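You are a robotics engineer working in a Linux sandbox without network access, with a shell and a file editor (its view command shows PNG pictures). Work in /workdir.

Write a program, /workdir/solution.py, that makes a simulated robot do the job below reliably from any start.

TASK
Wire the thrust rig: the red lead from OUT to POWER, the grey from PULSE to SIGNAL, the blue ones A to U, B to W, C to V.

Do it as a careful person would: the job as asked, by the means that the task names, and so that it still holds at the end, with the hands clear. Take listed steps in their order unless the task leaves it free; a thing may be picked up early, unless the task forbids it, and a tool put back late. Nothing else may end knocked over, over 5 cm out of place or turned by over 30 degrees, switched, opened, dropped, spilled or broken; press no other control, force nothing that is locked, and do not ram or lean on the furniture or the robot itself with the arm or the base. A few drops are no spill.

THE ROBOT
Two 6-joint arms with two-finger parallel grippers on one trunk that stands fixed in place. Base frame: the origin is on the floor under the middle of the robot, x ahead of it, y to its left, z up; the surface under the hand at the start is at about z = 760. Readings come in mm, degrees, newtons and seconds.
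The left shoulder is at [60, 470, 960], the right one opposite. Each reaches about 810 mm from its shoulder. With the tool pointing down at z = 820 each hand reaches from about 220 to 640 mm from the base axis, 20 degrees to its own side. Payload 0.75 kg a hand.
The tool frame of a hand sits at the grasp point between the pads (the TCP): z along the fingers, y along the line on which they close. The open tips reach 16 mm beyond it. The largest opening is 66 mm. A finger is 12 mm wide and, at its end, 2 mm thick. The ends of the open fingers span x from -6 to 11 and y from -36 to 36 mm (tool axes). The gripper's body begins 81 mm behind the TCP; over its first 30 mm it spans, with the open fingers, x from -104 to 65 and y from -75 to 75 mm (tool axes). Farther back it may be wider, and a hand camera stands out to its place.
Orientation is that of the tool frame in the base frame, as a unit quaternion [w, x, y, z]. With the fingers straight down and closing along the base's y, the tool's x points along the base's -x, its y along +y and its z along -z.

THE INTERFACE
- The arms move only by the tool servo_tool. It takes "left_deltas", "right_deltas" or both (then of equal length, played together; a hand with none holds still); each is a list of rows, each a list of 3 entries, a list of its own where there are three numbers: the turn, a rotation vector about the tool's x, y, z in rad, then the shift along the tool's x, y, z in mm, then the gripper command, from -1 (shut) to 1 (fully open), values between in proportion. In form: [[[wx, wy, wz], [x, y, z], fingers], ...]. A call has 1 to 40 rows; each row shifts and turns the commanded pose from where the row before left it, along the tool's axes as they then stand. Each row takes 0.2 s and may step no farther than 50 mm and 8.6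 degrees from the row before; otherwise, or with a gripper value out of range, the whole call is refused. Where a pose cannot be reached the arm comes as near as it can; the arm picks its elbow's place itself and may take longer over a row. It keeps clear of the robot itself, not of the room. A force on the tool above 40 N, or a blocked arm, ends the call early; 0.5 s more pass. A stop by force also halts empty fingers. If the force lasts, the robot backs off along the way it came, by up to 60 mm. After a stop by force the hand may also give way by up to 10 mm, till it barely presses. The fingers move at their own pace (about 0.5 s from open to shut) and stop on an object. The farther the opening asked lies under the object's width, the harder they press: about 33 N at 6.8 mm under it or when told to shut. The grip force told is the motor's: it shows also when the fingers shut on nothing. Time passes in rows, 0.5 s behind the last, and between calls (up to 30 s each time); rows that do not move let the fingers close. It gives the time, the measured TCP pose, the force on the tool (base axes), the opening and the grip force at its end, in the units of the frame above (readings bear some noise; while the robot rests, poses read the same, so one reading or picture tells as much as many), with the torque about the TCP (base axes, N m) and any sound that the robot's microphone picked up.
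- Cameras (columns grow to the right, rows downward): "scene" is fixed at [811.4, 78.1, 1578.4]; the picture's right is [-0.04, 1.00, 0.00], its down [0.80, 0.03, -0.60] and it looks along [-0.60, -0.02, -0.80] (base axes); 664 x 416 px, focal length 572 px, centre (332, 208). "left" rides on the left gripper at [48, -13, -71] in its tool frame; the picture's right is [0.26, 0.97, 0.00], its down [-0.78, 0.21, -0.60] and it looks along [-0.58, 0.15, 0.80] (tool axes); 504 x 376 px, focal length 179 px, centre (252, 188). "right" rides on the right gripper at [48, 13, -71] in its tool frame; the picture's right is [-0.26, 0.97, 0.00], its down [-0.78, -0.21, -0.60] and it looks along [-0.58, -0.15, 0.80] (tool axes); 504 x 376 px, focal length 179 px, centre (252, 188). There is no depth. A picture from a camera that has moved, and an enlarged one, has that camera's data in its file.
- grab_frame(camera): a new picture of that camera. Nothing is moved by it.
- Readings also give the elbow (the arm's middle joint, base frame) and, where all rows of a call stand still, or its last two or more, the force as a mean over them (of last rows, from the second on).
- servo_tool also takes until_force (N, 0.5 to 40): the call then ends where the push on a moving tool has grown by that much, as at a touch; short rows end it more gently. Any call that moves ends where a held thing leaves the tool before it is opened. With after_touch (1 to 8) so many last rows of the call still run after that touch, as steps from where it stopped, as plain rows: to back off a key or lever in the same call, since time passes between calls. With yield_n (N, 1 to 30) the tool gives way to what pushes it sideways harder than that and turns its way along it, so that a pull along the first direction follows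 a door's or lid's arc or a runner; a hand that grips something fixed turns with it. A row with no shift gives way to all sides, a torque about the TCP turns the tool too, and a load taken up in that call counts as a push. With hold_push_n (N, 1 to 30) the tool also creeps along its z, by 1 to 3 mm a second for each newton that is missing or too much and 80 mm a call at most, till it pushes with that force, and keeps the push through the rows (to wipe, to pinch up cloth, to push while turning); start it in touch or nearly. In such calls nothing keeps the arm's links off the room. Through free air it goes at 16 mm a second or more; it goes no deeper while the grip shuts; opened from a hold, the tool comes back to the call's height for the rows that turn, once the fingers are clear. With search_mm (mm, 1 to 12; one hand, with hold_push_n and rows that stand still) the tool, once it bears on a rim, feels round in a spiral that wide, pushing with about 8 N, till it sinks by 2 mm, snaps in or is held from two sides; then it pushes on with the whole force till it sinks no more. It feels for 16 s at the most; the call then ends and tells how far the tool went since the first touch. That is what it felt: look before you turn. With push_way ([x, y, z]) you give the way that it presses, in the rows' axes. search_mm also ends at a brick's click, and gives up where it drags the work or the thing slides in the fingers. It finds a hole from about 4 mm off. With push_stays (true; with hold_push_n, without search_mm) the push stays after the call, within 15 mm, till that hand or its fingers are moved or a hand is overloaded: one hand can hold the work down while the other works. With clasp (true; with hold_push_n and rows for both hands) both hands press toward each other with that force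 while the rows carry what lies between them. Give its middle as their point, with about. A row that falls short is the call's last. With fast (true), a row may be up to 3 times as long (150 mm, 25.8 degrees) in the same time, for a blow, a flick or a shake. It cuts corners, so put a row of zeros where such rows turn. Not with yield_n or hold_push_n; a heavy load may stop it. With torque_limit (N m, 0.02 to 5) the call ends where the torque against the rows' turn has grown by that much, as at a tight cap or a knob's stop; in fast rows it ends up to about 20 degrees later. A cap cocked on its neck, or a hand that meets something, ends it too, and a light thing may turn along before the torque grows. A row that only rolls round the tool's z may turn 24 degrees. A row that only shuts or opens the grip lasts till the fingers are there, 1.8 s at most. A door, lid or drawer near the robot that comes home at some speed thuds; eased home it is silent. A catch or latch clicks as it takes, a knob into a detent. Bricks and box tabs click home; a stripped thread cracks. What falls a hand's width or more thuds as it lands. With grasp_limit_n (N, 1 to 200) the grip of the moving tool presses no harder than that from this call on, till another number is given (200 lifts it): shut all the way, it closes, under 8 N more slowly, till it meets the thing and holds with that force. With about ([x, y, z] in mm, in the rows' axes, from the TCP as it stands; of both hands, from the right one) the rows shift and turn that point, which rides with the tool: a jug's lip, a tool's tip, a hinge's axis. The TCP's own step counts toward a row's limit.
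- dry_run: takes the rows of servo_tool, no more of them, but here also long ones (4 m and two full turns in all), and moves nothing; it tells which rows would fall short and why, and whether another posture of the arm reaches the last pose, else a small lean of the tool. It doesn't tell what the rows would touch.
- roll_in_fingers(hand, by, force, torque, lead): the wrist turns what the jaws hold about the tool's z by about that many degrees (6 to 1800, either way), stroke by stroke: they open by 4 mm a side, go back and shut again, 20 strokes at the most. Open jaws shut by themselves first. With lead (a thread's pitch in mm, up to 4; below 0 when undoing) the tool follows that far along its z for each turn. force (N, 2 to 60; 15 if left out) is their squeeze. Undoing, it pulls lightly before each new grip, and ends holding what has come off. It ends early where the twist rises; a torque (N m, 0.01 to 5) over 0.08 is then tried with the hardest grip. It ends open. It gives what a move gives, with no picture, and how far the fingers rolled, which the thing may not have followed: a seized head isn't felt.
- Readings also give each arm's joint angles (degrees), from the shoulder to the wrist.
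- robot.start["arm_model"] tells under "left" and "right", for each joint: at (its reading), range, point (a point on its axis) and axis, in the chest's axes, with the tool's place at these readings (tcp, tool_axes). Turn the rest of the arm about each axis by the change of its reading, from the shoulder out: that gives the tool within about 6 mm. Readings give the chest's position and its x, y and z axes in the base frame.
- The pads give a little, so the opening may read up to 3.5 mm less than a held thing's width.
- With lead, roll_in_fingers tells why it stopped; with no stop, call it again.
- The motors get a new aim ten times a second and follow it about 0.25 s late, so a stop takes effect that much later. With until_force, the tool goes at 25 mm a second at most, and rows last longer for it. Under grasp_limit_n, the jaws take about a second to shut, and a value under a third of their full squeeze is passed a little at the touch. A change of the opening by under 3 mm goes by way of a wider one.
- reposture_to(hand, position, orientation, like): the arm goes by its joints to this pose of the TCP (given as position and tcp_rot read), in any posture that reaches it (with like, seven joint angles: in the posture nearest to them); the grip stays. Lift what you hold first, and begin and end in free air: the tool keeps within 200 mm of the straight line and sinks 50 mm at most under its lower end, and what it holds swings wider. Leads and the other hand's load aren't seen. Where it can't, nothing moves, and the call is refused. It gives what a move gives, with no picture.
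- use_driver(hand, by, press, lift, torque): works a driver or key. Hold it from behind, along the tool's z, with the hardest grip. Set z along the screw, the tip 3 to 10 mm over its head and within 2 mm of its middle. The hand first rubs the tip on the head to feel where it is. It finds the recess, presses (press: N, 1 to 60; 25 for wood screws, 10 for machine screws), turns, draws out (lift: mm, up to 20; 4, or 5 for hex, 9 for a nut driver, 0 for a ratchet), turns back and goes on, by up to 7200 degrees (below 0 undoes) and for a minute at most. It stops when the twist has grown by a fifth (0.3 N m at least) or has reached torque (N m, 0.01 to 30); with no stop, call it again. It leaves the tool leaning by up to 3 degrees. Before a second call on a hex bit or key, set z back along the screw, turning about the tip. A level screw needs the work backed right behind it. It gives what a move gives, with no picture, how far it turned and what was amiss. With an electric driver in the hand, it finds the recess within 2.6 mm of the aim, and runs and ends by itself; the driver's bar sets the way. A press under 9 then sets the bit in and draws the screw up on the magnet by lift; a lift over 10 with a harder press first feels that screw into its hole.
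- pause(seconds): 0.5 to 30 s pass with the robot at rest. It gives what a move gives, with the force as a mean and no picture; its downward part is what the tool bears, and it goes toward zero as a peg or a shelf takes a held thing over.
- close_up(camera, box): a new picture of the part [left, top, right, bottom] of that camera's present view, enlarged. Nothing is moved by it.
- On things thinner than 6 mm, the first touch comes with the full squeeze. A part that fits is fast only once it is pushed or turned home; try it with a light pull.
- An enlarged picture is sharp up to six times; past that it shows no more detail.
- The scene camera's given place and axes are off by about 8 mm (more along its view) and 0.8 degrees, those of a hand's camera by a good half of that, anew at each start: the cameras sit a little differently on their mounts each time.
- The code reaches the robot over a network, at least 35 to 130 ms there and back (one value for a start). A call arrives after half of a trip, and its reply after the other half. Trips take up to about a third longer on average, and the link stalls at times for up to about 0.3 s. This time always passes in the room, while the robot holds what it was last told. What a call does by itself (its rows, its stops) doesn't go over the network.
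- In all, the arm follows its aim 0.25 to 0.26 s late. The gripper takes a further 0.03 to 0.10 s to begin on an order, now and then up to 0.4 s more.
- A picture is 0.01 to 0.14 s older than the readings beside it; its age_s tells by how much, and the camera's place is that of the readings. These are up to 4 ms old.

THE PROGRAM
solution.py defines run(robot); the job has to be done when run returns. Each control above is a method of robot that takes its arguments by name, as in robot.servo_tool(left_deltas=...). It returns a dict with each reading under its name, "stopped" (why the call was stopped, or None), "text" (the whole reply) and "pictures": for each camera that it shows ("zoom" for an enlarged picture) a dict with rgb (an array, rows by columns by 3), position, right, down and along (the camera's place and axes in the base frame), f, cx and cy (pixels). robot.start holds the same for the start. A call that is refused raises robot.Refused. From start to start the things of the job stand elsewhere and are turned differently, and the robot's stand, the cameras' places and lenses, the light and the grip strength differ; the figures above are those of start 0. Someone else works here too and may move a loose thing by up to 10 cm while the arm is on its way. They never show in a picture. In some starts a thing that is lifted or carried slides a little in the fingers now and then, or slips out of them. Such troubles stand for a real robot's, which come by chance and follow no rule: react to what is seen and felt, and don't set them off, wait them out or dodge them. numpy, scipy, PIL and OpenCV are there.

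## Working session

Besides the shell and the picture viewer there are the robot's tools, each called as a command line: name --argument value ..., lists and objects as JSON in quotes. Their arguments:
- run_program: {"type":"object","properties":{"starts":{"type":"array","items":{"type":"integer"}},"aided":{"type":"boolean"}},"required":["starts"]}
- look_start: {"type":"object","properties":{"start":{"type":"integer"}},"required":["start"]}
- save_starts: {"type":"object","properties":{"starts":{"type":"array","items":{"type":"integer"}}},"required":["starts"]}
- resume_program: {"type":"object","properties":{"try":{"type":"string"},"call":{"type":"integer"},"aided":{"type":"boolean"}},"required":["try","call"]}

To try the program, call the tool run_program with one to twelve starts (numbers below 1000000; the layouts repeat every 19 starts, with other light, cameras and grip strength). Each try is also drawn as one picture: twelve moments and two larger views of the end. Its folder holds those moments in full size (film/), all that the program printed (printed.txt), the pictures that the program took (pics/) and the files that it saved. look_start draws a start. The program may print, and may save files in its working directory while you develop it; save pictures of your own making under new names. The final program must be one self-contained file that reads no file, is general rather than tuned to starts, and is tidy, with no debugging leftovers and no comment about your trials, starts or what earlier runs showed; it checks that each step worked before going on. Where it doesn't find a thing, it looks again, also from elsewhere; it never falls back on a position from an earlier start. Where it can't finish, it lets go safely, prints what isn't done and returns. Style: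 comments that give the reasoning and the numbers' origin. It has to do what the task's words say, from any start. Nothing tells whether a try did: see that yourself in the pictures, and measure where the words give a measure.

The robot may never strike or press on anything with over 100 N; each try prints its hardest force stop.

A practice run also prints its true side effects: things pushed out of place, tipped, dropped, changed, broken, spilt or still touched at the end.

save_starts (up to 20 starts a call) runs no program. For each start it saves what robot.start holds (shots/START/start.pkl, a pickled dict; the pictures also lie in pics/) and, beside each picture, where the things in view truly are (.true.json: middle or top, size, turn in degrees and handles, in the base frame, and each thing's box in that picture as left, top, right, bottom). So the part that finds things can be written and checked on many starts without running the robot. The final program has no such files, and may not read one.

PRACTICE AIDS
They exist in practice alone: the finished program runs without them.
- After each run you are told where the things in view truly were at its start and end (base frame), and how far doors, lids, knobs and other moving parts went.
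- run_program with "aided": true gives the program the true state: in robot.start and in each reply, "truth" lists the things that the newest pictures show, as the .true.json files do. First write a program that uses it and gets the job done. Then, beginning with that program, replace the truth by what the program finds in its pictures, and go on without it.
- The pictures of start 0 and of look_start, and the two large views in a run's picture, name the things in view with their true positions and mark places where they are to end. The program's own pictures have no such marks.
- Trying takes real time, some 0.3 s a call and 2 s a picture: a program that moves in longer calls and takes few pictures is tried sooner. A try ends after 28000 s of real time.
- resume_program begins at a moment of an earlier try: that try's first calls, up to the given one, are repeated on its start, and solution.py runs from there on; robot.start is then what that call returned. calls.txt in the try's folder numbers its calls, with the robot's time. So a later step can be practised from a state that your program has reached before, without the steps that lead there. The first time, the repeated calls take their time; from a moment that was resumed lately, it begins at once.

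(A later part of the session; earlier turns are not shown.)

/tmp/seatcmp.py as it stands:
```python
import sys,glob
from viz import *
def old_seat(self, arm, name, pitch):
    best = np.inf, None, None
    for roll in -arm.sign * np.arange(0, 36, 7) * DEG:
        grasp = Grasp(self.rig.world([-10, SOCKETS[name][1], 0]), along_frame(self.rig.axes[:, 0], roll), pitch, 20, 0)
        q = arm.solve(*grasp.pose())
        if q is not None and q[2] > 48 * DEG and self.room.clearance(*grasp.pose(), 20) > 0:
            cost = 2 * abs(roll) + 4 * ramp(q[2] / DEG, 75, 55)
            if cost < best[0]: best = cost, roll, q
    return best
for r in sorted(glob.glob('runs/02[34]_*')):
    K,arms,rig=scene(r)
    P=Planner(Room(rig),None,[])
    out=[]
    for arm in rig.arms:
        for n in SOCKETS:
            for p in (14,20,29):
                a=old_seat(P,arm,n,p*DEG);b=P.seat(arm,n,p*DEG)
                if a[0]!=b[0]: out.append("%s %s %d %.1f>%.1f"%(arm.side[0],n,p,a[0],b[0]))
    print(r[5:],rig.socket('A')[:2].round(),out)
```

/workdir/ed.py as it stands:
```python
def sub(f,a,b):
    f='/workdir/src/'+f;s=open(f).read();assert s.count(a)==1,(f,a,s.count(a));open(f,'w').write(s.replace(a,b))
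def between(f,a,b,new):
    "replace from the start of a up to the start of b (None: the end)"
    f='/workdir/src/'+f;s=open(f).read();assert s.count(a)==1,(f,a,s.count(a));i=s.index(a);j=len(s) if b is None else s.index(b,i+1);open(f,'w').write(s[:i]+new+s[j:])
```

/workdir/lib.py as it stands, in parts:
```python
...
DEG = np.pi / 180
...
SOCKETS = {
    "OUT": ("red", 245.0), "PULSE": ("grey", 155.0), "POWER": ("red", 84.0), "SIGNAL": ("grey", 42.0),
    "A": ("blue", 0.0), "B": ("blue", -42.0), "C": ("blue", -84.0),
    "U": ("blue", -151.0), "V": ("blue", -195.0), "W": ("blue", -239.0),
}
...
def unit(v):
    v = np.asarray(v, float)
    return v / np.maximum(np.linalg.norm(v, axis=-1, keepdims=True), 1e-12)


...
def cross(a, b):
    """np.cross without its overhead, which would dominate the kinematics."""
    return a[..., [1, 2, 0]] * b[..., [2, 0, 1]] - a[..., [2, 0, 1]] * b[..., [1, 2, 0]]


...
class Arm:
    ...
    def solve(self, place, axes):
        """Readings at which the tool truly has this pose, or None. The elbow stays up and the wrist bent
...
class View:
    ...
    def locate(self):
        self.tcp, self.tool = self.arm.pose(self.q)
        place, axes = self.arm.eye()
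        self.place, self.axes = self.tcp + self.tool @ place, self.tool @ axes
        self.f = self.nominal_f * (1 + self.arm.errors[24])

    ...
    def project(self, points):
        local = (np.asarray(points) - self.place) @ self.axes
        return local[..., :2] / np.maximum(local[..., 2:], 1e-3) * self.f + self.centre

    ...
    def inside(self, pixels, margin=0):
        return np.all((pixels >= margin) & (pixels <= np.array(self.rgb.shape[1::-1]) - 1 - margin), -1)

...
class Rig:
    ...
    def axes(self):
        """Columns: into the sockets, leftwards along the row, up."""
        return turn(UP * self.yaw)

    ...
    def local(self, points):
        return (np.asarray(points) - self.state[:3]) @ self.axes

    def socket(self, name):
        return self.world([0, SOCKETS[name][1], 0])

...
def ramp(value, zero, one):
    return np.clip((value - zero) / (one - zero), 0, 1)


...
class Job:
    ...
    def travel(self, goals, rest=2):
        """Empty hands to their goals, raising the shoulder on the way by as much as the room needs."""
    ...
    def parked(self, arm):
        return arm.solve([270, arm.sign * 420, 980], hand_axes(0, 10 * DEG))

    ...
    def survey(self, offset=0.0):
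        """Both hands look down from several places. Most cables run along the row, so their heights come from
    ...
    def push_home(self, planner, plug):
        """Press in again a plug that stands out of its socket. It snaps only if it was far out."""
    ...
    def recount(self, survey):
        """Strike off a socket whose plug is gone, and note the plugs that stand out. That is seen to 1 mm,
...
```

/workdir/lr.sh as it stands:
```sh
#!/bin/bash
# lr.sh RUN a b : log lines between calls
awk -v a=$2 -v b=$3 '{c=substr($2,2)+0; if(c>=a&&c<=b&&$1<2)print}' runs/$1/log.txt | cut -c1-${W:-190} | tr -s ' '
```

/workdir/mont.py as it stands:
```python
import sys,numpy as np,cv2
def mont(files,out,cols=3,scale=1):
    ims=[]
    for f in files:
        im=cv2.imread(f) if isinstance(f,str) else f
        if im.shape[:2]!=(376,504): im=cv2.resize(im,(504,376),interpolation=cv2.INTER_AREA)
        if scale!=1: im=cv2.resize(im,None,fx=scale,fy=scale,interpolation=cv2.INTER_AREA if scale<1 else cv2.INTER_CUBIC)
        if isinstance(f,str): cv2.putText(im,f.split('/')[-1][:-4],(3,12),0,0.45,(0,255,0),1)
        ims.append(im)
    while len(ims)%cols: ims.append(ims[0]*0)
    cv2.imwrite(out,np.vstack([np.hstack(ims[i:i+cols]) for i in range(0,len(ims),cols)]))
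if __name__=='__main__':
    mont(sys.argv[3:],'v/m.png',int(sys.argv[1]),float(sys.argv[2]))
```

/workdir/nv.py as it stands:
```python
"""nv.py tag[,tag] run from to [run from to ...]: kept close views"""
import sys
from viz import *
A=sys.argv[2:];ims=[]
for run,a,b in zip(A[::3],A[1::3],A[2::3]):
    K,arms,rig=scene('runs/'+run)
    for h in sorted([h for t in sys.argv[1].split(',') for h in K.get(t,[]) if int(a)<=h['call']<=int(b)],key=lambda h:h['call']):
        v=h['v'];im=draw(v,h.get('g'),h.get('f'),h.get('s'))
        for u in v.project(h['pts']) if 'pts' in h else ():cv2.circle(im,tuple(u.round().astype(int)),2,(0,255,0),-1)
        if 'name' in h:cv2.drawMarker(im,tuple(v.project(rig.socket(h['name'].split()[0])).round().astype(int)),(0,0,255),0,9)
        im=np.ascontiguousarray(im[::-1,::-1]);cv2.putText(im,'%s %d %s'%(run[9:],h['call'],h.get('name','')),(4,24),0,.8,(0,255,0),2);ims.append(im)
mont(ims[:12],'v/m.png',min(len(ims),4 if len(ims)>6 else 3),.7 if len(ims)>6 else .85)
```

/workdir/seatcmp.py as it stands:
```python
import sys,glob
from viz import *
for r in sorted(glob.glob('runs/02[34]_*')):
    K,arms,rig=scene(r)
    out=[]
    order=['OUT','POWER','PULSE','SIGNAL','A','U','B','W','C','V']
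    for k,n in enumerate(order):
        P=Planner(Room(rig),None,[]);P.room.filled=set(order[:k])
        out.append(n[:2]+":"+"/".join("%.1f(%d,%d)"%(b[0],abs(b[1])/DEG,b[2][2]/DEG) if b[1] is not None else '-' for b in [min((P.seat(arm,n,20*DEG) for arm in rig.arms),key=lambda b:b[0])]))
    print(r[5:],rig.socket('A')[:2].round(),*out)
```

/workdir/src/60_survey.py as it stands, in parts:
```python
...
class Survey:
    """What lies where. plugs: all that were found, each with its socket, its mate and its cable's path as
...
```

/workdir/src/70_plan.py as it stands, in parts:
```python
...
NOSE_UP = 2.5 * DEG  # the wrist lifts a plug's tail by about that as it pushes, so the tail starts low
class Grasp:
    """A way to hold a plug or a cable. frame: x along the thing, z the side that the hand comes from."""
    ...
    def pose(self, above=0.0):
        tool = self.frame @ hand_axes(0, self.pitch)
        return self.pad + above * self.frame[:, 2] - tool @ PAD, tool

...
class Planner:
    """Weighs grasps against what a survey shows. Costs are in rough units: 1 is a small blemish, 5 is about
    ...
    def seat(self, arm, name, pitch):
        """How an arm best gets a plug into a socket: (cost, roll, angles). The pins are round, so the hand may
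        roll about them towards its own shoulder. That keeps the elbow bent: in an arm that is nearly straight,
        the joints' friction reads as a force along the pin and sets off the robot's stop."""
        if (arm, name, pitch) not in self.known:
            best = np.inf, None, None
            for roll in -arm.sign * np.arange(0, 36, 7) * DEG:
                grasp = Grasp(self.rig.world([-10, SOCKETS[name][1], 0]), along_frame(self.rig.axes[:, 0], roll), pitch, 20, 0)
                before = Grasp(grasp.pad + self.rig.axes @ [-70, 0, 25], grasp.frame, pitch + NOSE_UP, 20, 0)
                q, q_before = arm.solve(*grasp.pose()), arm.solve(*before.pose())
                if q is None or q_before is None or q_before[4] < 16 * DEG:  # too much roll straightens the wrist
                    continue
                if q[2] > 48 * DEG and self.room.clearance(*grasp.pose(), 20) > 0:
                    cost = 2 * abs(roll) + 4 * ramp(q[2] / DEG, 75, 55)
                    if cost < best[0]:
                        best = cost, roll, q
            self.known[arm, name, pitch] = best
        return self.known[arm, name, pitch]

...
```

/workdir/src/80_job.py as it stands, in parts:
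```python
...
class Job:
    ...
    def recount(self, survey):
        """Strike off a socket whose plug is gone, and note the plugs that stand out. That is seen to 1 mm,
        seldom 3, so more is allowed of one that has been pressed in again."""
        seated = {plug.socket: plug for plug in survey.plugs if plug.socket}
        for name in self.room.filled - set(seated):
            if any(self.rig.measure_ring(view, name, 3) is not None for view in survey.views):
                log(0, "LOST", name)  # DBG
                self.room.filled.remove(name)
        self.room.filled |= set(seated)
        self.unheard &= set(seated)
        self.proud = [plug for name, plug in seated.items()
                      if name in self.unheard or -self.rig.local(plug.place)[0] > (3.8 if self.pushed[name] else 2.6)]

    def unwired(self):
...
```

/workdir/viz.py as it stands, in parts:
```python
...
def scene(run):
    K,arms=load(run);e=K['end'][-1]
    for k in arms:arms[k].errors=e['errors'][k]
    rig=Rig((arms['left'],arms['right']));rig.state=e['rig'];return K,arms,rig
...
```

```bash
cd /workdir && cat > zo.py <<'EOF'
"""zo.py run:name ... : the last survey's views of a seated plug"""
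import sys
from viz import *
ims=[]
for a in sys.argv[1:]:
    run,n=a.split(':')
    K,arms,rig=scene('runs/'+run)
    vs=K['survey'][-1]['views']
    for v in vs:v.locate()
    c=rig.socket(n)-12*rig.axes[:,0]
    vs=[v for v in vs if v.inside(v.project(c),25)]
    vs.sort(key=lambda v:abs(unit(c-v.place)[0]))
    for v in vs[:2]:
        p=v.project(c);r=32*v.f/((c-v.place)@v.axes[:,2])
        M=np.array([[150/r,0,150-p[0]*150/r],[0,150/r,150-p[1]*150/r]])
        im=cv2.warpAffine(v.rgb[...,::-1].copy(),M,(300,300),flags=cv2.INTER_CUBIC)
        cv2.putText(im,a[-8:],(4,20),0,.6,(0,255,0),2);ims.append(im)
cv2.imwrite('v/m.png',np.vstack([np.hstack(ims[0::2]),np.hstack(ims[1::2])]))
EOF
python3 zo.py 025_start93:OUT 025_start94:OUT 025_start88:POWER 025_start94:POWER
```

```text
(no output)
```

View /workdir/v/m.png

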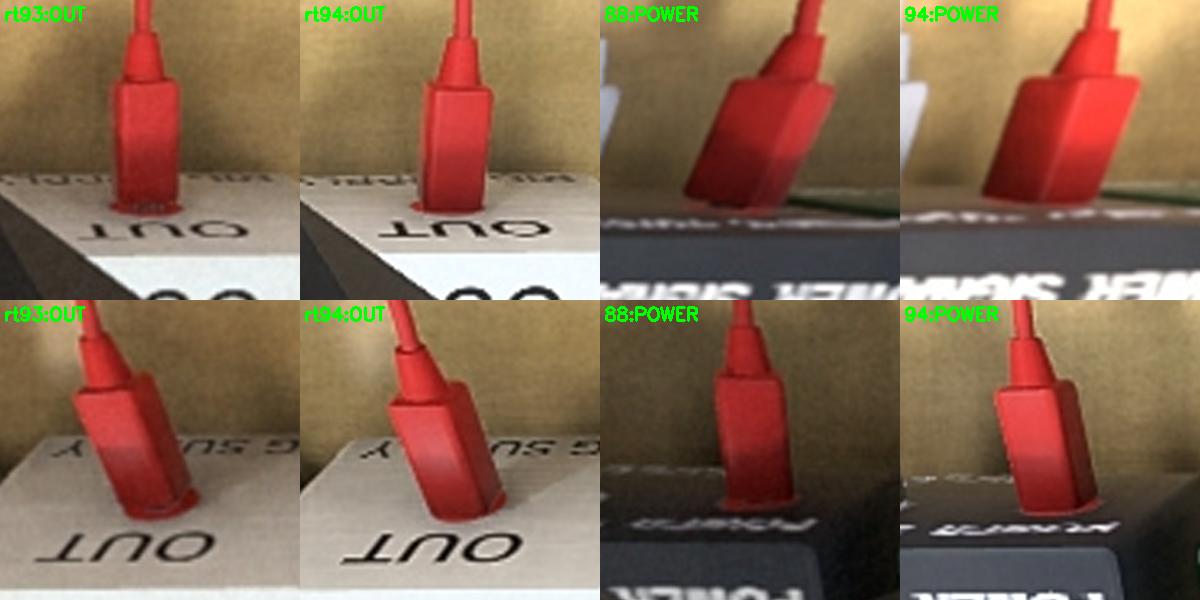

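```bash
cd /workdir && W=170 ./lr.sh 025_start87 582 596 | grep -v "moved\|SURVEY"; W=170 ./lr.sh 025_start87 669 695 | grep -v "moved\|SURVEY"; grep -h "force on the tool" runs/025*/log.txt | cut -c1-200;  W=170 ./lr.sh 025_start88 429 440 | grep -v "moved\|SURVEY"; sed -n 150,235p src/60_survey.py
```

```text
1 [582 782s] first end 1.71
0 [582 782s] PLUG B [-156.1 -272.79] cost 0.97 right pitch 29 open 26 pad [-13. -2.] lean 0 roll 35
1 [584 801s] hover [ 1. 0.39 -1.33] 5.17 [ 2.79 -2.19] 0.91
1 [586 803s] hover [ 1.38 0.35 -1.23] 5.27 [ 1.69 -5.16] 0.83
1 [587 805s] down [-0.33 -0.75 -0.48]
0 [589 808s] width 11.80
0 [591 816s] TROUBLE the right arm does not reach [418. 40. 808.]
0 [669 899s] PLUG B [-60.9 -47.56] cost 0.43 left pitch 20 open 26 pad [-13. -2.] lean 0 roll -14
1 [671 915s] hover [-0.55 -0.73 -0.71] 5.66 [-0.69 3.29] 0.92
1 [673 917s] hover [-0.57 -0.54 -1.25] 5.12 [1.73 4.05] 0.93
1 [674 918s] down [-0.75 2.37 -2.35]
0 [676 921s] width 11.80
1 [680 927s] held [0.2 0.05 0.48] [ 0.11 -1.39 -0.33] 0.91 11.80
1 [682 930s] advance [-8.5 0. 0. ] 0 -> [-9.52 1.31 -0.04] [ 0.76 -1.37 -0.86] [-10.1 10.8 3.3] 
1 [683 932s] advance [-5 0 0] 0 -> [-5. -0.13 -0.93] [ 0.47 -1.62 -0.47] [-10.1 11.4 4.3] 
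1 [684 932s] pin [ 0.01 -0.05 -0.19] [np.float64(7.2509424550054336), np.float64(0.10442051483810152)]
1 [685 933s] advance [-3. 0. 0.] 0 -> [-2.44 -0.46 0.55] [ 0.19 -1.94 -0.27] [-4.8 3.5 -1.5] 
1 [686 935s] advance [-1.2 0. 0. ] 0 -> [-0.04 -0.33 1.4 ] [ 0.14 -2.39 0.1 ] [-10.7 12.4 1.9] 
1 [687 936s] advance [4. 0. 0.] 0 -> [ 3.76 -0.53 0.5 ] [ 0.03 -2.46 0.54] [-15. 15.7 4.4] 
1 [688 938s] advance [8. 0. 0.] 0 -> [ 6.19 -0.24 0.5 ] [-0.05 -2.52 1.03] [-13.9 13.7 5.8] 
1 [689 939s] advance [11.5 0. 0. ] 0 -> [ 7.57 -0.55 0.5 ] [-0.04 -2.21 1.62] [-20.2 19.2 6.9] 
1 [690 941s] advance [13.5 0. 0. ] 17 -> [10.49 0.12 1.31] [-0.17 -2.55 1.24] [-15.5 -2.3 -4.8] 
1 [691 943s] REPLY None {'heard': 'snap'}
1 [691 943s] advance [13.5 0. 0. ] 22 -> [12.16 0.2 1.45] [ 0. -2.77 0.19] [-23.6 -0.1 -5.9] snap
0 [691 943s] SEATED B 0
1 [865 1179s] REPLY stopped in row 7 (right hand): the force on the tool passed its limit at 40 N (the readings are from after the stop); the commanded pose is now the measured one {'stopped in row 7 
0 [429 539s] DUE A(-92,-126) 5.83
0 [429 539s] LAY A [-120.6 -282.42] cost 2.03 right pitch 0
1 [431 557s] cable seen 0.95238096 [ 0.11 -0.81 0. ]
1 [433 560s] down [ 0.19 -0.44 3.13]
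0 [435 562s] cable width 2.40
1 [436 572s] REPLY stopped in row 40 (right hand): the held thing left the tool; the commanded pose is now the measured one {'stopped in row 40 (right hand)': 'the held t
0 [437 572s] TROUBLE a move ended early: stopped in row 40 (right hand): the held thing left the tool; the commanded pose is now the measured one
                              shape=(len(links),) * 2)
    totals, previous = csgraph.dijkstra(graph, indices=np.arange(len(plugs)), return_predecessors=True)
    spans = np.linalg.norm(nodes[links[:, 1]] - nodes[links[:, 0]], axis=1)
    runs = np.tile(spans, (len(plugs), 1)) * (previous >= 0)  # from the boot to each link's end, by doubling
    back = np.where(previous >= 0, previous, np.arange(len(links)))
    for _ in range(7):
        runs, back = runs + np.take_along_axis(runs, back, 1), np.take_along_axis(back, back, 1)

    def way_to(i, link):
        path = [nodes[links[link, 1]]]
        while previous[i, link] >= 0:
            path.append(nodes[links[link, 0]])
            link = previous[i, link]
        return np.array(path[::-1])

    traces, opposite = {}, np.roll(np.arange(len(links)), reverse)
    for i in range(len(plugs)):
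        traces[i, i] = 0, way_to(i, np.argmax(np.where((totals[i] < 25) & (runs[i] < CABLE_LENGTH), runs[i], -1)))
    # Where a cable touches itself the smoothest way is a short cut. So the ways from both ends may meet in
    # any link, and their sum has to be as long as a cable.
    for i, j in itertools.combinations(range(len(plugs)), 2):
        excess = runs[i] + runs[j, opposite] - spans - CABLE_LENGTH
        through = totals[i] + totals[j, opposite] + 25 * np.log1p((excess / 15) ** 2)
        link = through.argmin()
        if through[link] < np.inf:
            path = np.vstack([way_to(i, link), way_to(j, opposite[link])[-3::-1]])
            traces[i, j], traces[j, i] = (through[link], path), (through[link], path[::-1])
    return traces


def path_lengths(path):
    return np.r_[0, np.cumsum(np.linalg.norm(np.diff(path, axis=0), axis=1))]


def pairings(items):
    """All ways to pair the items off; of an odd number, one stays single."""
    if len(items) < 2:
        return [[]]
    ways = [[(items[0], mate)] + rest for mate in items[1:] for rest in pairings([k for k in items[1:] if k != mate])]
    return ways + (pairings(items[1:]) if len(items) % 2 else [])


def resample(path, along=None):
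    """The points at these distances along a path; by default one every 3 mm."""
    lengths = path_lengths(path)
    along = np.linspace(0, lengths[-1], int(lengths[-1] / 3) + 1) if along is None else along
    return np.stack([np.interp(along, lengths, path[:, k]) for k in range(3)], -1)


class Survey:
    """What lies where. plugs: all that were found, each with its socket, its mate and its cable's path as
    far as it has them. points: places along all cables."""

    def __init__(self, rig, views, filled):
        self.rig, self.views, self.plugs = rig, views, []
        self.clouds = {}  # DBG
        masks = {view: behind_fingers(view, 2.0) for view in views}
        self.hidden = lambda view, points: ((pixel_values(masks[view], view.project(points)) > 0)
                                            | behind_boxes(rig.local(view.place), rig.local(points) - [3, 0, 0]))
        points = []
        for colour, volume in carve(rig, views).items():
            plugs = self.find_plugs(colour, volume, filled)
            cloud, sure = centre_points(volume)
            cloud = rig.world(cloud)
            self.clouds[colour] = cloud[sure]  # DBG
            cable = np.all([plug.distance(cloud) > 2 for plug in plugs] + [np.ones_like(sure)], 0)
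            if plugs:
                self.pair(plugs, cloud[cable], sure[cable])
            cloud = cloud[cable & sure]
            points += [plug.cable for k, plug in enumerate(plugs) if plug.mate not in plugs[:k]]
            # The cloud has phantoms between parallel cables, so it counts only if the traces are not complete.
            if sum(plug.traced for plug in plugs) < PLUG_COUNT[colour]:
                points.append(cloud[cKDTree(np.vstack(points + [np.zeros(3)])).query(cloud)[0] > 5])
            self.plugs += plugs
        self.points = np.vstack(points)

    def fit(self, guess, spread):
        views = sorted(self.views, key=lambda view: np.linalg.norm(view.place - guess.middle))[:5]
        return fit_plug(guess, views, spread, (3, 2, 2, 1.5, 1.5), self.hidden)

    def holds_plug(self, name):
        """Whether the space before a socket has its plug's colour: over 0.7 of it if so, else under 0.25."""
        colour, along = SOCKETS[name]
        core = self.rig.world([[x, along + y, 0] for x in (-10, -14, -18, -22) for y in (-3, 0, 3)])
        seen = np.concatenate([likeness(view.sample([core])[0], colour)[view.inside(view.project(core)) & ~self.hidden(view, core)]
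                               for view in self.views])
```

```bash
cd /workdir && sed -n 235,275p src/60_survey.py; cat > tl.py <<'EOF'
"""tl.py pattern : tilt of the seated plugs in the last survey"""
import sys
from viz import *
from multiprocessing import Pool
def one(run):
    K,arms,rig=scene(run);s=K['survey'][-1]
    for v in s['views']:v.locate()
    S=Survey(rig,s['views'],set(s['filled']));P={p.socket:p for p in S.plugs}
    return run[-2:]+' '+' '.join('%4.1f/%3.1f'%(rig.local(P[n].place)[0],np.arccos(P[n].axes[:,0]@rig.axes[:,0])/DEG) if n in P else ' '*8 for n in SOCKETS)
with Pool(3) as p:print('\n'.join(p.map(one,sorted(glob.glob('runs/'+sys.argv[1])),1)))
EOF
nproc; time python3 tl.py '02[345]*'
```

```text
                               for view in self.views])
        return seen.sum() >= 0.45 * len(seen)

    def find_plugs(self, colour, volume, filled):
        rig, plugs = self.rig, []
        for name in SOCKETS:
            if name in filled and SOCKETS[name][0] == colour and self.holds_plug(name):
                # It went in at some roll, and a tug on its cable may have drawn it out by a few millimetres.
                guesses = [Plug(colour, rig.socket(name) - out * rig.axes[:, 0], rig.axes @ turn([roll * DEG, 0, 0]))
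                           for out in (0, 6) for roll in (0, -30, 30)]
                best = max((self.fit(guess, [4, 0.7, 0.7, 15, 1, 1]) for guess in guesses), key=lambda fit: fit.support)
                plugs.append(best if best.support > 0.3 else guesses[0])
                plugs[-1].socket = name
        loose = []
        for middle, heading in plug_guesses(volume):
            plug = self.fit(lying_plug(colour, rig.world(middle), heading + rig.yaw), [3, 3, 4, 5, 8, 10])
            if plug.support < 0.5:  # a metal pin can pass for a grey cable
                flipped = self.fit(lying_plug(colour, plug.middle, plug.heading + np.pi), [3, 3, 4, 5, 8, 10])
                plug = flipped if flipped.support > plug.support + 0.15 else plug
            support = plug.support
            if plug.middle[2] < rig.table + BODY_HALF + 2 and np.abs(plug.axes[2, :2]).max() < 9 * DEG:
                # As good as flat on the table, which is surer than what the pictures say of height and tilt.
                plug = lying_plug(colour, np.r_[plug.middle[:2], rig.table + BODY_HALF], plug.heading)
            plug.support = support
            loose.append(plug)
        # A plug that few views see leaves phantoms in the air along their rays, so what lies low counts more.
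        for plug in sorted(loose, key=lambda plug: plug.middle[2] / 100 - plug.support):
            apart = all(np.linalg.norm(plug.middle - other.middle) > (21 if other.socket else 11) for other in plugs)
            if plug.support > 0.3 and apart:
                plugs.append(plug)
        self.rejected = getattr(self, "rejected", []) + [p for p in loose if p not in plugs[:PLUG_COUNT[colour]]]  # DBG
        return plugs[:PLUG_COUNT[colour]]

    def pair(self, plugs, points, sure):
        """Which plugs share a cable: the pairing whose traces are smooth, as long as a cable, and leave no
        cable over. Plugs that were put in as a pair are taken to be one unless the pictures clearly object."""
        traces = trace_cables(points, sure, plugs)

        def cost(pairing):
            total, gaps = 0.0, np.full(len(points), np.inf)
            for i, j in pairing:
2
61  1.4/1.3  1.4/0.4 -1.2/3.7  0.7/1.7 -0.5/1.2 -1.1/0.7 -1.1/0.1 -0.2/1.4 -0.4/0.5  0.0/0.5
62 -0.7/1.9 -0.7/1.1 -0.4/0.2  0.0/1.1  0.0/0.9  0.1/0.8 -0.3/0.4 -1.1/1.3 -0.8/0.6 -0.5/1.7
63 -0.5/0.2 -0.6/1.2 -0.4/0.8 -2.0/0.7 -0.6/1.3 -1.1/1.1 -1.1/1.3 -0.4/0.7 -0.2/0.9 -0.6/0.7
64  0.2/0.8  0.7/0.8 -1.9/2.3 -1.5/2.1 -0.9/1.5 -0.4/0.9 -1.5/0.7 -0.4/0.9 -0.4/0.7 -0.9/0.7
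65  0.3/0.7  0.2/0.3 -1.0/2.6 -0.2/2.4 -0.9/2.4 -0.8/0.7 -0.7/0.4 -0.5/0.5 -0.9/1.0 -0.8/0.3
66  1.0/0.4  0.7/0.8 -1.1/0.9  0.2/2.1 -1.2/3.0  0.5/0.2  0.4/1.0 -0.0/1.5 -0.6/0.3 -0.5/0.8
67 -0.0/1.9 -1.0/1.0 -1.2/2.1 -0.5/1.0 -0.5/0.9 -0.4/1.9 -0.6/1.6 -2.0/0.4 -1.4/0.7 -2.1/0.7
68 -0.4/1.7 -0.3/1.4 -0.6/2.6  0.3/1.3 -0.5/0.4 -0.3/0.7 -0.3/1.2 -1.3/0.7 -1.0/1.5 -0.8/2.0
69  0.3/0.9  1.0/1.4  1.1/1.9  0.9/1.8  0.6/1.3  0.3/0.7 -0.3/0.5 -0.1/0.1 -0.0/0.8 -0.1/0.6
70 -1.3/1.2 -0.7/0.3 -0.9/2.0 -0.3/1.4 -1.0/0.6 -0.9/0.3 -1.0/1.3 -0.6/0.6 -0.8/0.7 -0.7/1.0
71 -0.5/2.1  0.2/0.6 -1.3/0.8 -0.3/0.2 -0.4/1.5 -0.1/0.7 -0.2/0.9 -0.5/0.6 -0.5/1.2 -0.5/0.3
72  0.1/0.5  0.6/1.0 -0.5/1.7  0.4/0.3 -0.3/1.2 -0.4/0.3 -0.8/0.6  0.6/2.1  0.0/0.9 -0.6/1.3
73 -1.2/1.1 -2.5/2.1 -1.1/1.3  0.1/0.6 -0.9/0.8 -0.8/1.5 -0.9/1.3 -0.9/1.1 -1.0/1.5 -0.9/0.6
74 -0.3/3.2  0.2/0.3  0.8/0.4  0.9/1.4  0.2/1.0  0.2/0.4  0.0/1.0 -0.1/0.4 -0.1/0.3 -0.4/0.4
75 -0.3/2.2 -0.2/1.4 -0.9/1.3  0.6/1.1 -0.6/1.5 -0.1/0.1 -0.1/0.4 -0.7/0.7 -0.9/0.4 -1.0/0.6
76  0.8/1.6  0.6/0.7 -0.1/1.1  0.6/1.4  0.0/1.3  0.3/1.0  0.3/0.4 -0.5/0.6  0.2/1.0 -0.3/0.5
77  0.2/0.5 -0.1/1.5 -0.4/0.9 -1.5/2.3 -0.6/2.6 -0.9/0.7 -0.4/0.3  0.4/1.5  0.3/0.8  0.2/0.8
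78 -1.1/1.0 -1.1/0.3  0.8/1.1  0.2/1.1  0.5/1.7  0.3/1.1 -0.5/0.4 -0.0/0.7 -0.4/0.2 -0.5/0.9
79 -0.7/0.5 -0.2/0.8  0.0/1.8 -0.1/1.7 -0.1/0.2 -0.3/1.6 -0.7/0.1 -0.1/0.8 -0.1/0.5 -0.3/0.7
80  1.3/0.5  0.7/1.3 -0.6/3.2 -0.1/0.9 -1.1/2.1  0.3/0.5 -0.1/0.7  0.5/0.3  0.6/0.8  0.5/0.1
81 -0.9/0.7 -0.6/0.6 -0.8/1.5  0.1/1.3 -0.5/0.1 -0.4/0.9 -0.1/0.7 -0.8/1.5 -0.6/1.4 -0.2/2.0
82 -0.8/1.0 -0.2/0.8 -0.9/1.0 -0.4/1.0 -1.8/1.5 -0.9/0.4 -0.9/0.3 -0.1/1.1 -2.5/0.7 -1.0/0.6
83  0.1/2.0  0.2/0.2 -1.3/2.1 -0.9/2.3 -0.2/1.8  0.1/0.6 -0.1/0.7 -0.8/0.6 -2.0/0.8 -0.5/1.2
84 -1.1/0.3 -0.5/1.4 -0.6/2.0 -0.2/1.1 -0.2/2.5 -0.9/0.6 -0.9/0.6 -0.2/0.2 -0.7/0.6 -0.0/0.5
85  0.2/0.9 -0.1/1.8 -0.1/0.4  0.5/2.7 -0.2/2.4 -1.0/0.7 -0.1/0.7  0.2/0.2  0.1/0.6 -0.1/1.0
86 -0.6/1.3 -0.4/0.9 -0.0/0.9  0.1/1.9 -0.2/0.8 -0.8/0.7 -1.2/1.7  0.4/0.8  0.7/1.0  0.4/1.2
87  0.1/1.3  0.7/0.8 -0.4/0.7  0.5/0.5 -0.1/1.0  0.0/1.0  0.1/1.3 -2.1/0.5 -0.7/1.7 -0.7/0.8
88  0.1/0.4 -0.1/0.5 -1.0/4.2 -0.2/0.8 -0.3/1.2 -0.5/1.1 -0.9/1.3  0.5/0.7  1.1/0.3  0.3/0.6
89 -0.1/1.2 -0.2/0.6 -2.0/2.0 -0.3/0.9 -1.1/0.4 -0.5/0.9 -0.5/0.5 -2.2/0.7 -1.4/0.1 -1.1/0.1
90 -0.6/0.3  0.2/1.3 -0.3/1.3  0.3/0.8 -0.5/1.0 -0.7/0.2 -0.4/0.7 -0.4/1.2 -2.6/0.5 -0.6/0.5
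91  0.6/0.4 -1.3/0.6 -0.6/1.2  0.2/1.6  0.4/1.0  0.2/1.0 -0.1/0.5  1.0/0.5  0.0/0.8  0.0/1.2
92 -0.1/2.5  0.2/0.4 -1.9/2.1 -2.4/0.7 -0.5/0.8 -0.4/0.4 -0.4/1.3 -1.0/1.7 -1.5/1.4 -1.0/1.0
93  0.3/3.8 -0.6/0.3  0.3/0.6  0.8/0.5  0.1/1.9  0.1/0.4  0.1/1.0 -0.1/0.6  0.0/0.3 -0.4/1.1
94  0.4/1.1  0.4/0.1 -1.5/1.3 -0.1/1.9 -0.8/1.8 -0.4/2.0 -0.5/0.3 -0.9/0.8 -0.8/0.9 -0.9/1.8
95  0.8/0.5  1.0/1.3 -0.8/1.7 -0.4/0.0 -1.4/1.2  0.2/1.7  0.1/0.7 -0.4/1.1 -0.1/0.2 -0.1/1.1
96 -0.3/1.2 -2.0/1.1 -0.6/1.1  0.3/1.0 -0.7/2.1 -0.7/1.9 -0.7/0.7  0.4/1.3 -0.1/0.6  0.6/0.5
real	3m41.004s
user	6m57.780s
sys	0m10.140s
```

```bash
cd /workdir && cat > /tmp/e3.py <<'EOF'
from ed import *
f='70_plan.py'
sub(f,'''                before = Grasp(grasp.pad + self.rig.axes @ [-70, 0, 25], grasp.frame, pitch + NOSE_UP, 20, 0)
                q, q_before = arm.solve(*grasp.pose()), arm.solve(*before.pose())
                if q is None or q_before is None or q_before[4] < 16 * DEG:  # too much roll straightens the wrist
                    continue
''','''                q, *before = (arm.solve(*Grasp(grasp.pad + self.rig.axes @ back, grasp.frame, pitch + NOSE_UP, 20, 0).pose())
                              for back in ([0, 0, 0], [-35, 0, 0], [-70, 0, 25]))
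                if any(angles is None or angles[4] < 16 * DEG for angles in (q, *before)):
                    continue  # out of reach, or so much roll that the wrist would straighten on the way in
''')
f='80_job.py'
sub(f,'''        """Strike off a socket whose plug is gone, and note the plugs that stand out. That is seen to 1 mm,
        seldom 3, so more is allowed of one that has been pressed in again."""
''','''        """Strike off a socket whose plug is gone, and note the plugs that are not home."""
''')
sub(f,'''        self.proud = [plug for name, plug in seated.items()
                      if name in self.unheard or -self.rig.local(plug.place)[0] > (3.8 if self.pushed[name] else 2.6)]
''','''        self.proud = [plug for name, plug in seated.items() if name in self.unheard or self.stands_out(plug)]

    def stands_out(self, plug):
        """A gap is seen to 1 mm, seldom 3, and a skew, which lifts one edge, to 1 degree, seldom 3. So more is
        allowed of a plug that has been pressed in again."""
        gap, skew = -self.rig.local(plug.place)[0], np.linalg.norm(cross(plug.axes[:, 0], self.rig.axes[:, 0]))
        return gap > 3.8 if self.pushed[plug.socket] else gap > 2.6 or skew > 3.2 * DEG
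''')
EOF
python3 /tmp/e3.py && python3 build.py dbg && python3 seatcmp.py | cut -c1-200 | head -24; cat mkres.py; ls exp | tail -30
```

```text
023_start61 [524. -66.] OU:0.0(0,88) PO:1.1(28,74) PU:0.3(7,74) SI:1.0(28,75) A:0.6(14,74) U:0.0(0,95) B:0.2(7,78) W:0.0(0,106) C:0.0(0,82) V:0.0(0,101)
023_start62 [522.  40.] OU:0.0(0,103) PO:0.0(0,76) PU:0.0(0,90) SI:0.5(14,77) A:1.0(28,78) U:0.2(7,79) B:2.0(28,69) W:0.0(0,91) C:0.8(21,74) V:0.0(0,83)
023_start63 [473.  37.] OU:0.0(0,114) PO:0.0(0,87) PU:0.0(0,101) SI:0.0(0,77) A:0.5(14,79) U:0.0(0,85) B:0.7(21,76) W:0.0(0,103) C:0.2(7,74) V:0.0(0,95)
023_start64 [472.  -9.] OU:0.0(0,109) PO:0.0(0,76) PU:0.0(0,93) SI:0.5(14,78) A:0.7(21,78) U:0.0(0,96) B:0.2(7,76) W:0.0(0,110) C:0.0(0,81) V:0.0(0,103)
023_start65 [470.  -9.] OU:0.0(0,109) PO:0.0(0,76) PU:0.0(0,93) SI:0.5(14,78) A:0.7(21,78) U:0.0(0,96) B:0.2(7,77) W:0.0(0,110) C:0.0(0,81) V:0.0(0,104)
023_start66 [471. -11.] OU:0.0(0,108) PO:0.0(0,75) PU:0.0(0,92) SI:0.5(14,77) A:0.7(21,78) U:0.0(0,96) B:0.2(7,77) W:0.0(0,110) C:0.0(0,81) V:0.0(0,104)
023_start67 [417.  45.] OU:0.0(0,127) PO:0.0(0,99) PU:0.0(0,113) SI:0.0(0,90) A:0.0(0,78) U:0.0(0,94) B:0.5(14,80) W:0.0(0,112) C:0.0(0,77) V:0.0(0,104)
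023_start68 [471.  90.] OU:0.0(0,120) PO:0.0(0,98) PU:0.0(0,109) SI:0.0(0,89) A:0.0(0,79) U:0.2(7,78) B:0.2(7,75) W:0.0(0,93) C:0.7(21,76) V:0.0(0,83)
023_start69 [ 430. -108.] OU:0.0(0,99) PO:0.2(7,78) PU:0.0(0,77) SI:0.0(0,82) A:0.0(0,93) U:0.0(0,120) B:0.0(0,102) W:0.0(0,130) C:0.0(0,109) V:0.0(0,125)
023_start70 [419. -61.] OU:0.0(0,110) PO:0.2(7,79) PU:0.0(0,91) SI:0.2(7,77) A:0.0(0,82) U:0.0(0,114) B:0.0(0,93) W:0.0(0,127) C:0.0(0,102) V:0.0(0,121)
023_start71 [519. -11.] OU:0.0(0,98) PO:0.5(14,77) PU:0.0(0,82) SI:1.0(28,78) A:1.4(28,72) U:0.0(0,85) B:0.7(21,77) W:0.0(0,100) C:0.2(7,76) V:0.0(0,93)
023_start72 [420. -60.] OU:0.0(0,110) PO:0.2(7,79) PU:0.0(0,92) SI:0.2(7,77) A:0.0(0,82) U:0.0(0,114) B:0.0(0,93) W:0.0(0,127) C:0.0(0,102) V:0.0(0,121)
024_start73 [476.  37.] OU:0.0(0,113) PO:0.0(0,86) PU:0.0(0,100) SI:0.0(0,76) A:0.5(14,78) U:0.0(0,84) B:0.7(21,75) W:0.0(0,102) C:0.5(7,73) V:0.0(0,94)
024_start74 [464.  -8.] OU:0.0(0,109) PO:0.0(0,77) PU:0.0(0,93) SI:0.5(14,79) A:0.7(21,79) U:0.0(0,96) B:0.2(7,77) W:0.0(0,111) C:0.0(0,82) V:0.0(0,104)
024_start75 [468.  -5.] OU:0.0(0,110) PO:0.0(0,78) PU:0.0(0,94) SI:0.5(14,80) A:0.7(21,75) U:0.0(0,95) B:0.2(7,76) W:0.0(0,109) C:0.0(0,80) V:0.0(0,103)
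024_start76 [422.  42.] OU:0.0(0,125) PO:0.0(0,97) PU:0.0(0,111) SI:0.0(0,88) A:0.0(0,76) U:0.0(0,94) B:0.5(14,78) W:0.0(0,111) C:0.0(0,77) V:0.0(0,103)
024_start77 [472. -17.] OU:0.0(0,107) PO:0.0(0,75) PU:0.0(0,92) SI:0.5(14,77) A:0.7(14,74) U:0.0(0,98) B:0.2(7,79) W:0.0(0,112) C:0.0(0,83) V:0.0(0,106)
024_start78 [473. -14.] OU:0.0(0,106) PO:0.2(0,74) PU:0.0(0,91) SI:0.5(14,76) A:0.7(21,78) U:0.0(0,96) B:0.2(7,77) W:0.0(0,110) C:0.0(0,81) V:0.0(0,104)
024_start79 [471. -10.] OU:0.0(0,108) PO:0.0(0,76) PU:0.0(0,93) SI:0.5(14,78) A:0.7(21,78) U:0.0(0,96) B:0.2(7,77) W:0.0(0,111) C:0.0(0,81) V:0.0(0,104)
024_start80 [523. -65.] OU:0.0(0,88) PO:1.1(28,74) PU:0.4(7,74) SI:1.0(28,75) A:0.6(14,74) U:0.0(0,95) B:0.2(7,78) W:0.0(0,106) C:0.0(0,82) V:0.0(0,101)
024_start81 [523.  41.] OU:0.0(0,103) PO:0.0(0,76) PU:0.0(0,90) SI:0.5(14,77) A:1.0(28,78) U:0.2(7,78) B:2.1(28,69) W:0.0(0,91) C:0.8(21,74) V:0.0(0,83)
024_start82 [472.  39.] OU:0.0(0,114) PO:0.0(0,87) PU:0.0(0,101) SI:0.0(0,77) A:0.5(14,79) U:0.0(0,85) B:0.7(21,76) W:0.0(0,103) C:0.3(7,74) V:0.0(0,95)
024_start83 [471.  -8.] OU:0.0(0,109) PO:0.0(0,76) PU:0.0(0,93) SI:0.5(14,78) A:0.7(21,78) U:0.0(0,95) B:0.2(7,76) W:0.0(0,110) C:0.0(0,81) V:0.0(0,103)
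024_start84 [470. -10.] OU:0.0(0,109) PO:0.0(0,76) PU:0.0(0,93) SI:0.5(14,78) A:0.7(21,78) U:0.0(0,96) B:0.2(7,77) W:0.0(0,111) C:0.0(0,81) V:0.0(0,104)
"""mkres.py RUN CALL body.py : builds solution.py that resumes RUN at CALL with its calibration; body.py defines go(job)"""
import sys,pickle,base64,subprocess,zlib,numpy as np
run,call,body=sys.argv[1:4]
K=pickle.load(open('runs/%s/keep.pkl'%run,'rb'));st=K['start']
st={k:v for k,v in st.items() if k not in('text','truth')}
st['pictures']={k:dict(v,rgb=np.zeros_like(v['rgb'])) for k,v in st['pictures'].items()}
e=[e for e in K['end'] if e['call']<=int(call)+30][-1];f=[s for s in K['survey'] if s['call']<=int(call)+30][-1]['filled']
blob=base64.b64encode(zlib.compress(pickle.dumps((st,e['rig'],e['errors'],f)))).decode()
open('exp/_res.py','w').write('''
import base64,zlib
def run(robot):
    st,state,errors,filled=pickle.loads(zlib.decompress(base64.b64decode("%s")))
    robot.start=st;KEEP['start']=st;STATE['calls']=%s
    job=Job(robot);job.rig.state=state;job.room.filled=set(filled)
    for a in job.arms:a.errors=errors[a.side];a.opening=6.0
    job.body.servo({a.side+"_deltas":[a.row(a.q,a.q)] for a in job.arms})
    for a in job.arms:a.aim=a.q.copy()
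    job.find_rig=lambda:None;job.calibrate=lambda arm:None
    go(job)
def film(job):
    r=job.body.robot.close_up(camera="scene",box=[130,40,610,300])
    keep("film",rgb=np.array(r["pictures"]["zoom"]["rgb"],np.uint8))
'''%(blob,call)+open(body).read())
subprocess.run(['python3','build.py','exp/_res.py'])
_res.py
cal.py
common.py
dims.py
e1.py
e2.py
e3.py
g1.py
grey.py
layonly.py
pull.py
resid.py
search.py
surv.py
```

```bash
cd /workdir && cat > /tmp/e4.py <<'EOF'
from ed import *
f='70_plan.py'
sub(f,'q[2] > 48 * DEG and','q[2] > 50 * DEG and')
sub(f,'ramp(q[2] / DEG, 75, 55)','ramp(q[2] / DEG, 77, 57)')
EOF
python3 /tmp/e4.py; cat > exp/skew.py <<'EOF'
def go(job):
    for k in range(2):
        planner = Planner(job.room, job.survey(), job.tried)
        job.recount(planner.survey)
        print([(p.socket, round(float(job.rig.local(p.place)[0]),1), round(float(np.linalg.norm(cross(p.axes[:,0],job.rig.axes[:,0]))/DEG),1)) for p in planner.survey.plugs if p.socket], [p.socket for p in job.proud])
        if job.proud and not k: job.push_home(planner, job.proud[0])
    job.travel({arm: job.parked(arm) for arm in job.arms})
EOF
python3 mkres.py 025_start88 302 exp/skew.py; sed -n 300,304p runs/025_start88/calls.txt | cut -c1-100
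```

```text
300 384.4 s servo_tool
301 385.8 s servo_tool
302 387.7 s servo_tool
303 391.0 s servo_tool
304 391.1 s close_up
```

resume_program --try "025_start88" --call 302

```text
start 88: the program ran to its end; ended at 424 s after 37 calls; force stops 0; side effects: none; picture: runs/026_start88/film.png
truly, at the start (base frame, mm): red rig lead middle [367.0, 164.0, 762.0]; red rig plug middle [390.0, 265.0, 766.0], turned 86.0 degrees; red rig plug middle [426.0, 249.0, 766.0], turned 54.0 degrees; grey rig lead middle [246.0, 69.0, 762.0]; grey rig plug middle [249.0, 175.0, 766.0], turned 61.0 degrees; grey rig plug middle [288.0, 167.0, 766.0], turned 89.0 degrees; blue rig lead middle [314.0, -167.0, 762.0]; blue rig plug middle [350.0, -68.0, 766.0], turned 44.0 degrees; blue rig plug middle [384.0, -88.0, 766.0], turned 72.0 degrees; blue rig lead middle [387.0, -327.0, 762.0]; blue rig plug middle [346.0, -230.0, 766.0], turned 99.0 degrees; blue rig plug middle [385.0, -221.0, 766.0], turned 106.0 degrees; blue rig lead middle [304.0, -301.0, 762.0]; blue rig plug middle [256.0, -207.0, 766.0], turned 91.0 degrees; blue rig plug middle [295.0, -196.0, 766.0], turned 118.0 degrees; transmitter bind button middle [624.0, 7.0, 802.0], slid to -0.0 (shut 0.0, open 2.0)
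truly, at the end (base frame, mm): red rig lead middle [319.0, 54.0, 778.0]; red rig plug middle [412.0, 135.0, 796.0], turned -117.0 degrees; red rig plug middle [410.0, -26.0, 796.0], turned -87.0 degrees; grey rig lead middle [301.0, 325.0, 762.0]; grey rig plug middle [342.0, 223.0, 766.0], turned -117.0 degrees; grey rig plug middle [269.0, 218.0, 766.0], turned -71.0 degrees; blue rig lead middle [314.0, -336.0, 762.0]; blue rig plug middle [308.0, -235.0, 766.0], turned 20.0 degrees; blue rig plug middle [327.0, -230.0, 766.0], turned 97.0 degrees; blue rig lead middle [353.0, -508.0, 762.0]; blue rig plug middle [339.0, -405.0, 766.0], turned 61.0 degrees; blue rig plug middle [381.0, -405.0, 766.0], turned 101.0 degrees; blue rig plug middle [318.0, -381.0, 766.0], turned 94.0 degrees; sponge middle [575.0, -125.0, 769.0]; transmitter bind button middle [624.0, 7.0, 802.0], slid to -0.0 (shut 0.0, open 2.0); yaw stick middle [681.0, 9.0, 823.0], turned to 0.0 degrees (shut -26.0, open 26.0)
truly, parts that move: transmitter bind button slides from 0 (shut) to 2 (open) mm: -0 at the start, -0 to -0 on the way, -0 at the end; fourth motor turns from 0 (shut) to 360 (open) degrees: 0 at the start, 0 to 0 on the way, 0 at the end; yaw stick turns from -26 (shut) to 26 (open) degrees: 0 at the start, 0 to 0 on the way, 0 at the end
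[('OUT', -0.4, 0.7), ('POWER', -0.7, 4.6)] ['POWER']
Traceback (most recent call last):
  File "solution.py", line 2297, in run
    try:_run(Spy(robot))
        ~~~~^^^^^^^^^^^^
  File "solution.py", line 2282, in run
    go(job)
    ~~^^^^^
  File "solution.py", line 2291, in go
    if job.proud and not k: job.push_home(planner, job.proud[0])
                            ~~~~~~~~~~~~~^^^^^^^^^^^^^^^^^^^^^^^
  File "solution.py", line 2123, in push_home
    held = self.take(arm, Grasp(plug.middle - 2 * frame[:, 2], frame, 20 * DEG, 24, 0), plug)
  File "solution.py", line 2050, in take
    raise Trouble("the fingers closed to %.1f mm, which is not a plug held squarely" % width)
<run_path>.Trouble: the fingers closed to 16.3 mm, which is not a plug held squarely
```

```bash
cd /workdir && cat runs/026_start88/log.txt | cut -c1-200 | grep -v moved | head -20; python3 nv.py hover,held 026_start88 300 400
```

```text
0 [328 402s] SURVEY m83 rss296 rOUT(-12,245,35.7|0 s0.60 L312/17) rPOWER(-13,85,34.9|-4 s0.61 L312/17) g(-151,335,6.5|-87 s0.64 L312/21) g(-78,340,6.5|-89 s0.47 L312/21) b(-155,-275,6.5|89 s0.66 L310/
0 [328 402s] PUSH POWER -0.72 right 7
1 [330 414s] hover [-0.91  0.82  1.19] 36.10 [  7.55 -19.26] 0.72
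1 [332 415s] hover [-1.81  0.82  2.07] 36.98 [  8.61 -17.85] 0.80
1 [333 417s] down [-1.55 -1.21 -0.83]
0 [335 419s] width 16.30
0 [339 424s] Traceback (most recent call last):
  File "solution.py", line 2297, in run
    try:_run(Spy(robot))
        ~~~~^^^^^^^^^^^^
  File "solution.py", line 2282, in run
    go(job)
    ~~^^^^^
  File "solution.py", line 2291, in go
    if job.proud and not k: job.push_home(planner, job.proud[0])
                            ~~~~~~~~~~~~~^^^^^^^^^^^^^^^^^^^^^^^
  File "solution.py", line 2123, in push_home
    held = self.take(arm, Grasp(plug.middle - 2 * frame[:, 2], frame, 20 * DEG, 24, 0), plug)
  File "solution.py", line 2050, in take
    raise Trouble("the fingers closed to %.1f mm, which is not a plug held squarely" % width)
```

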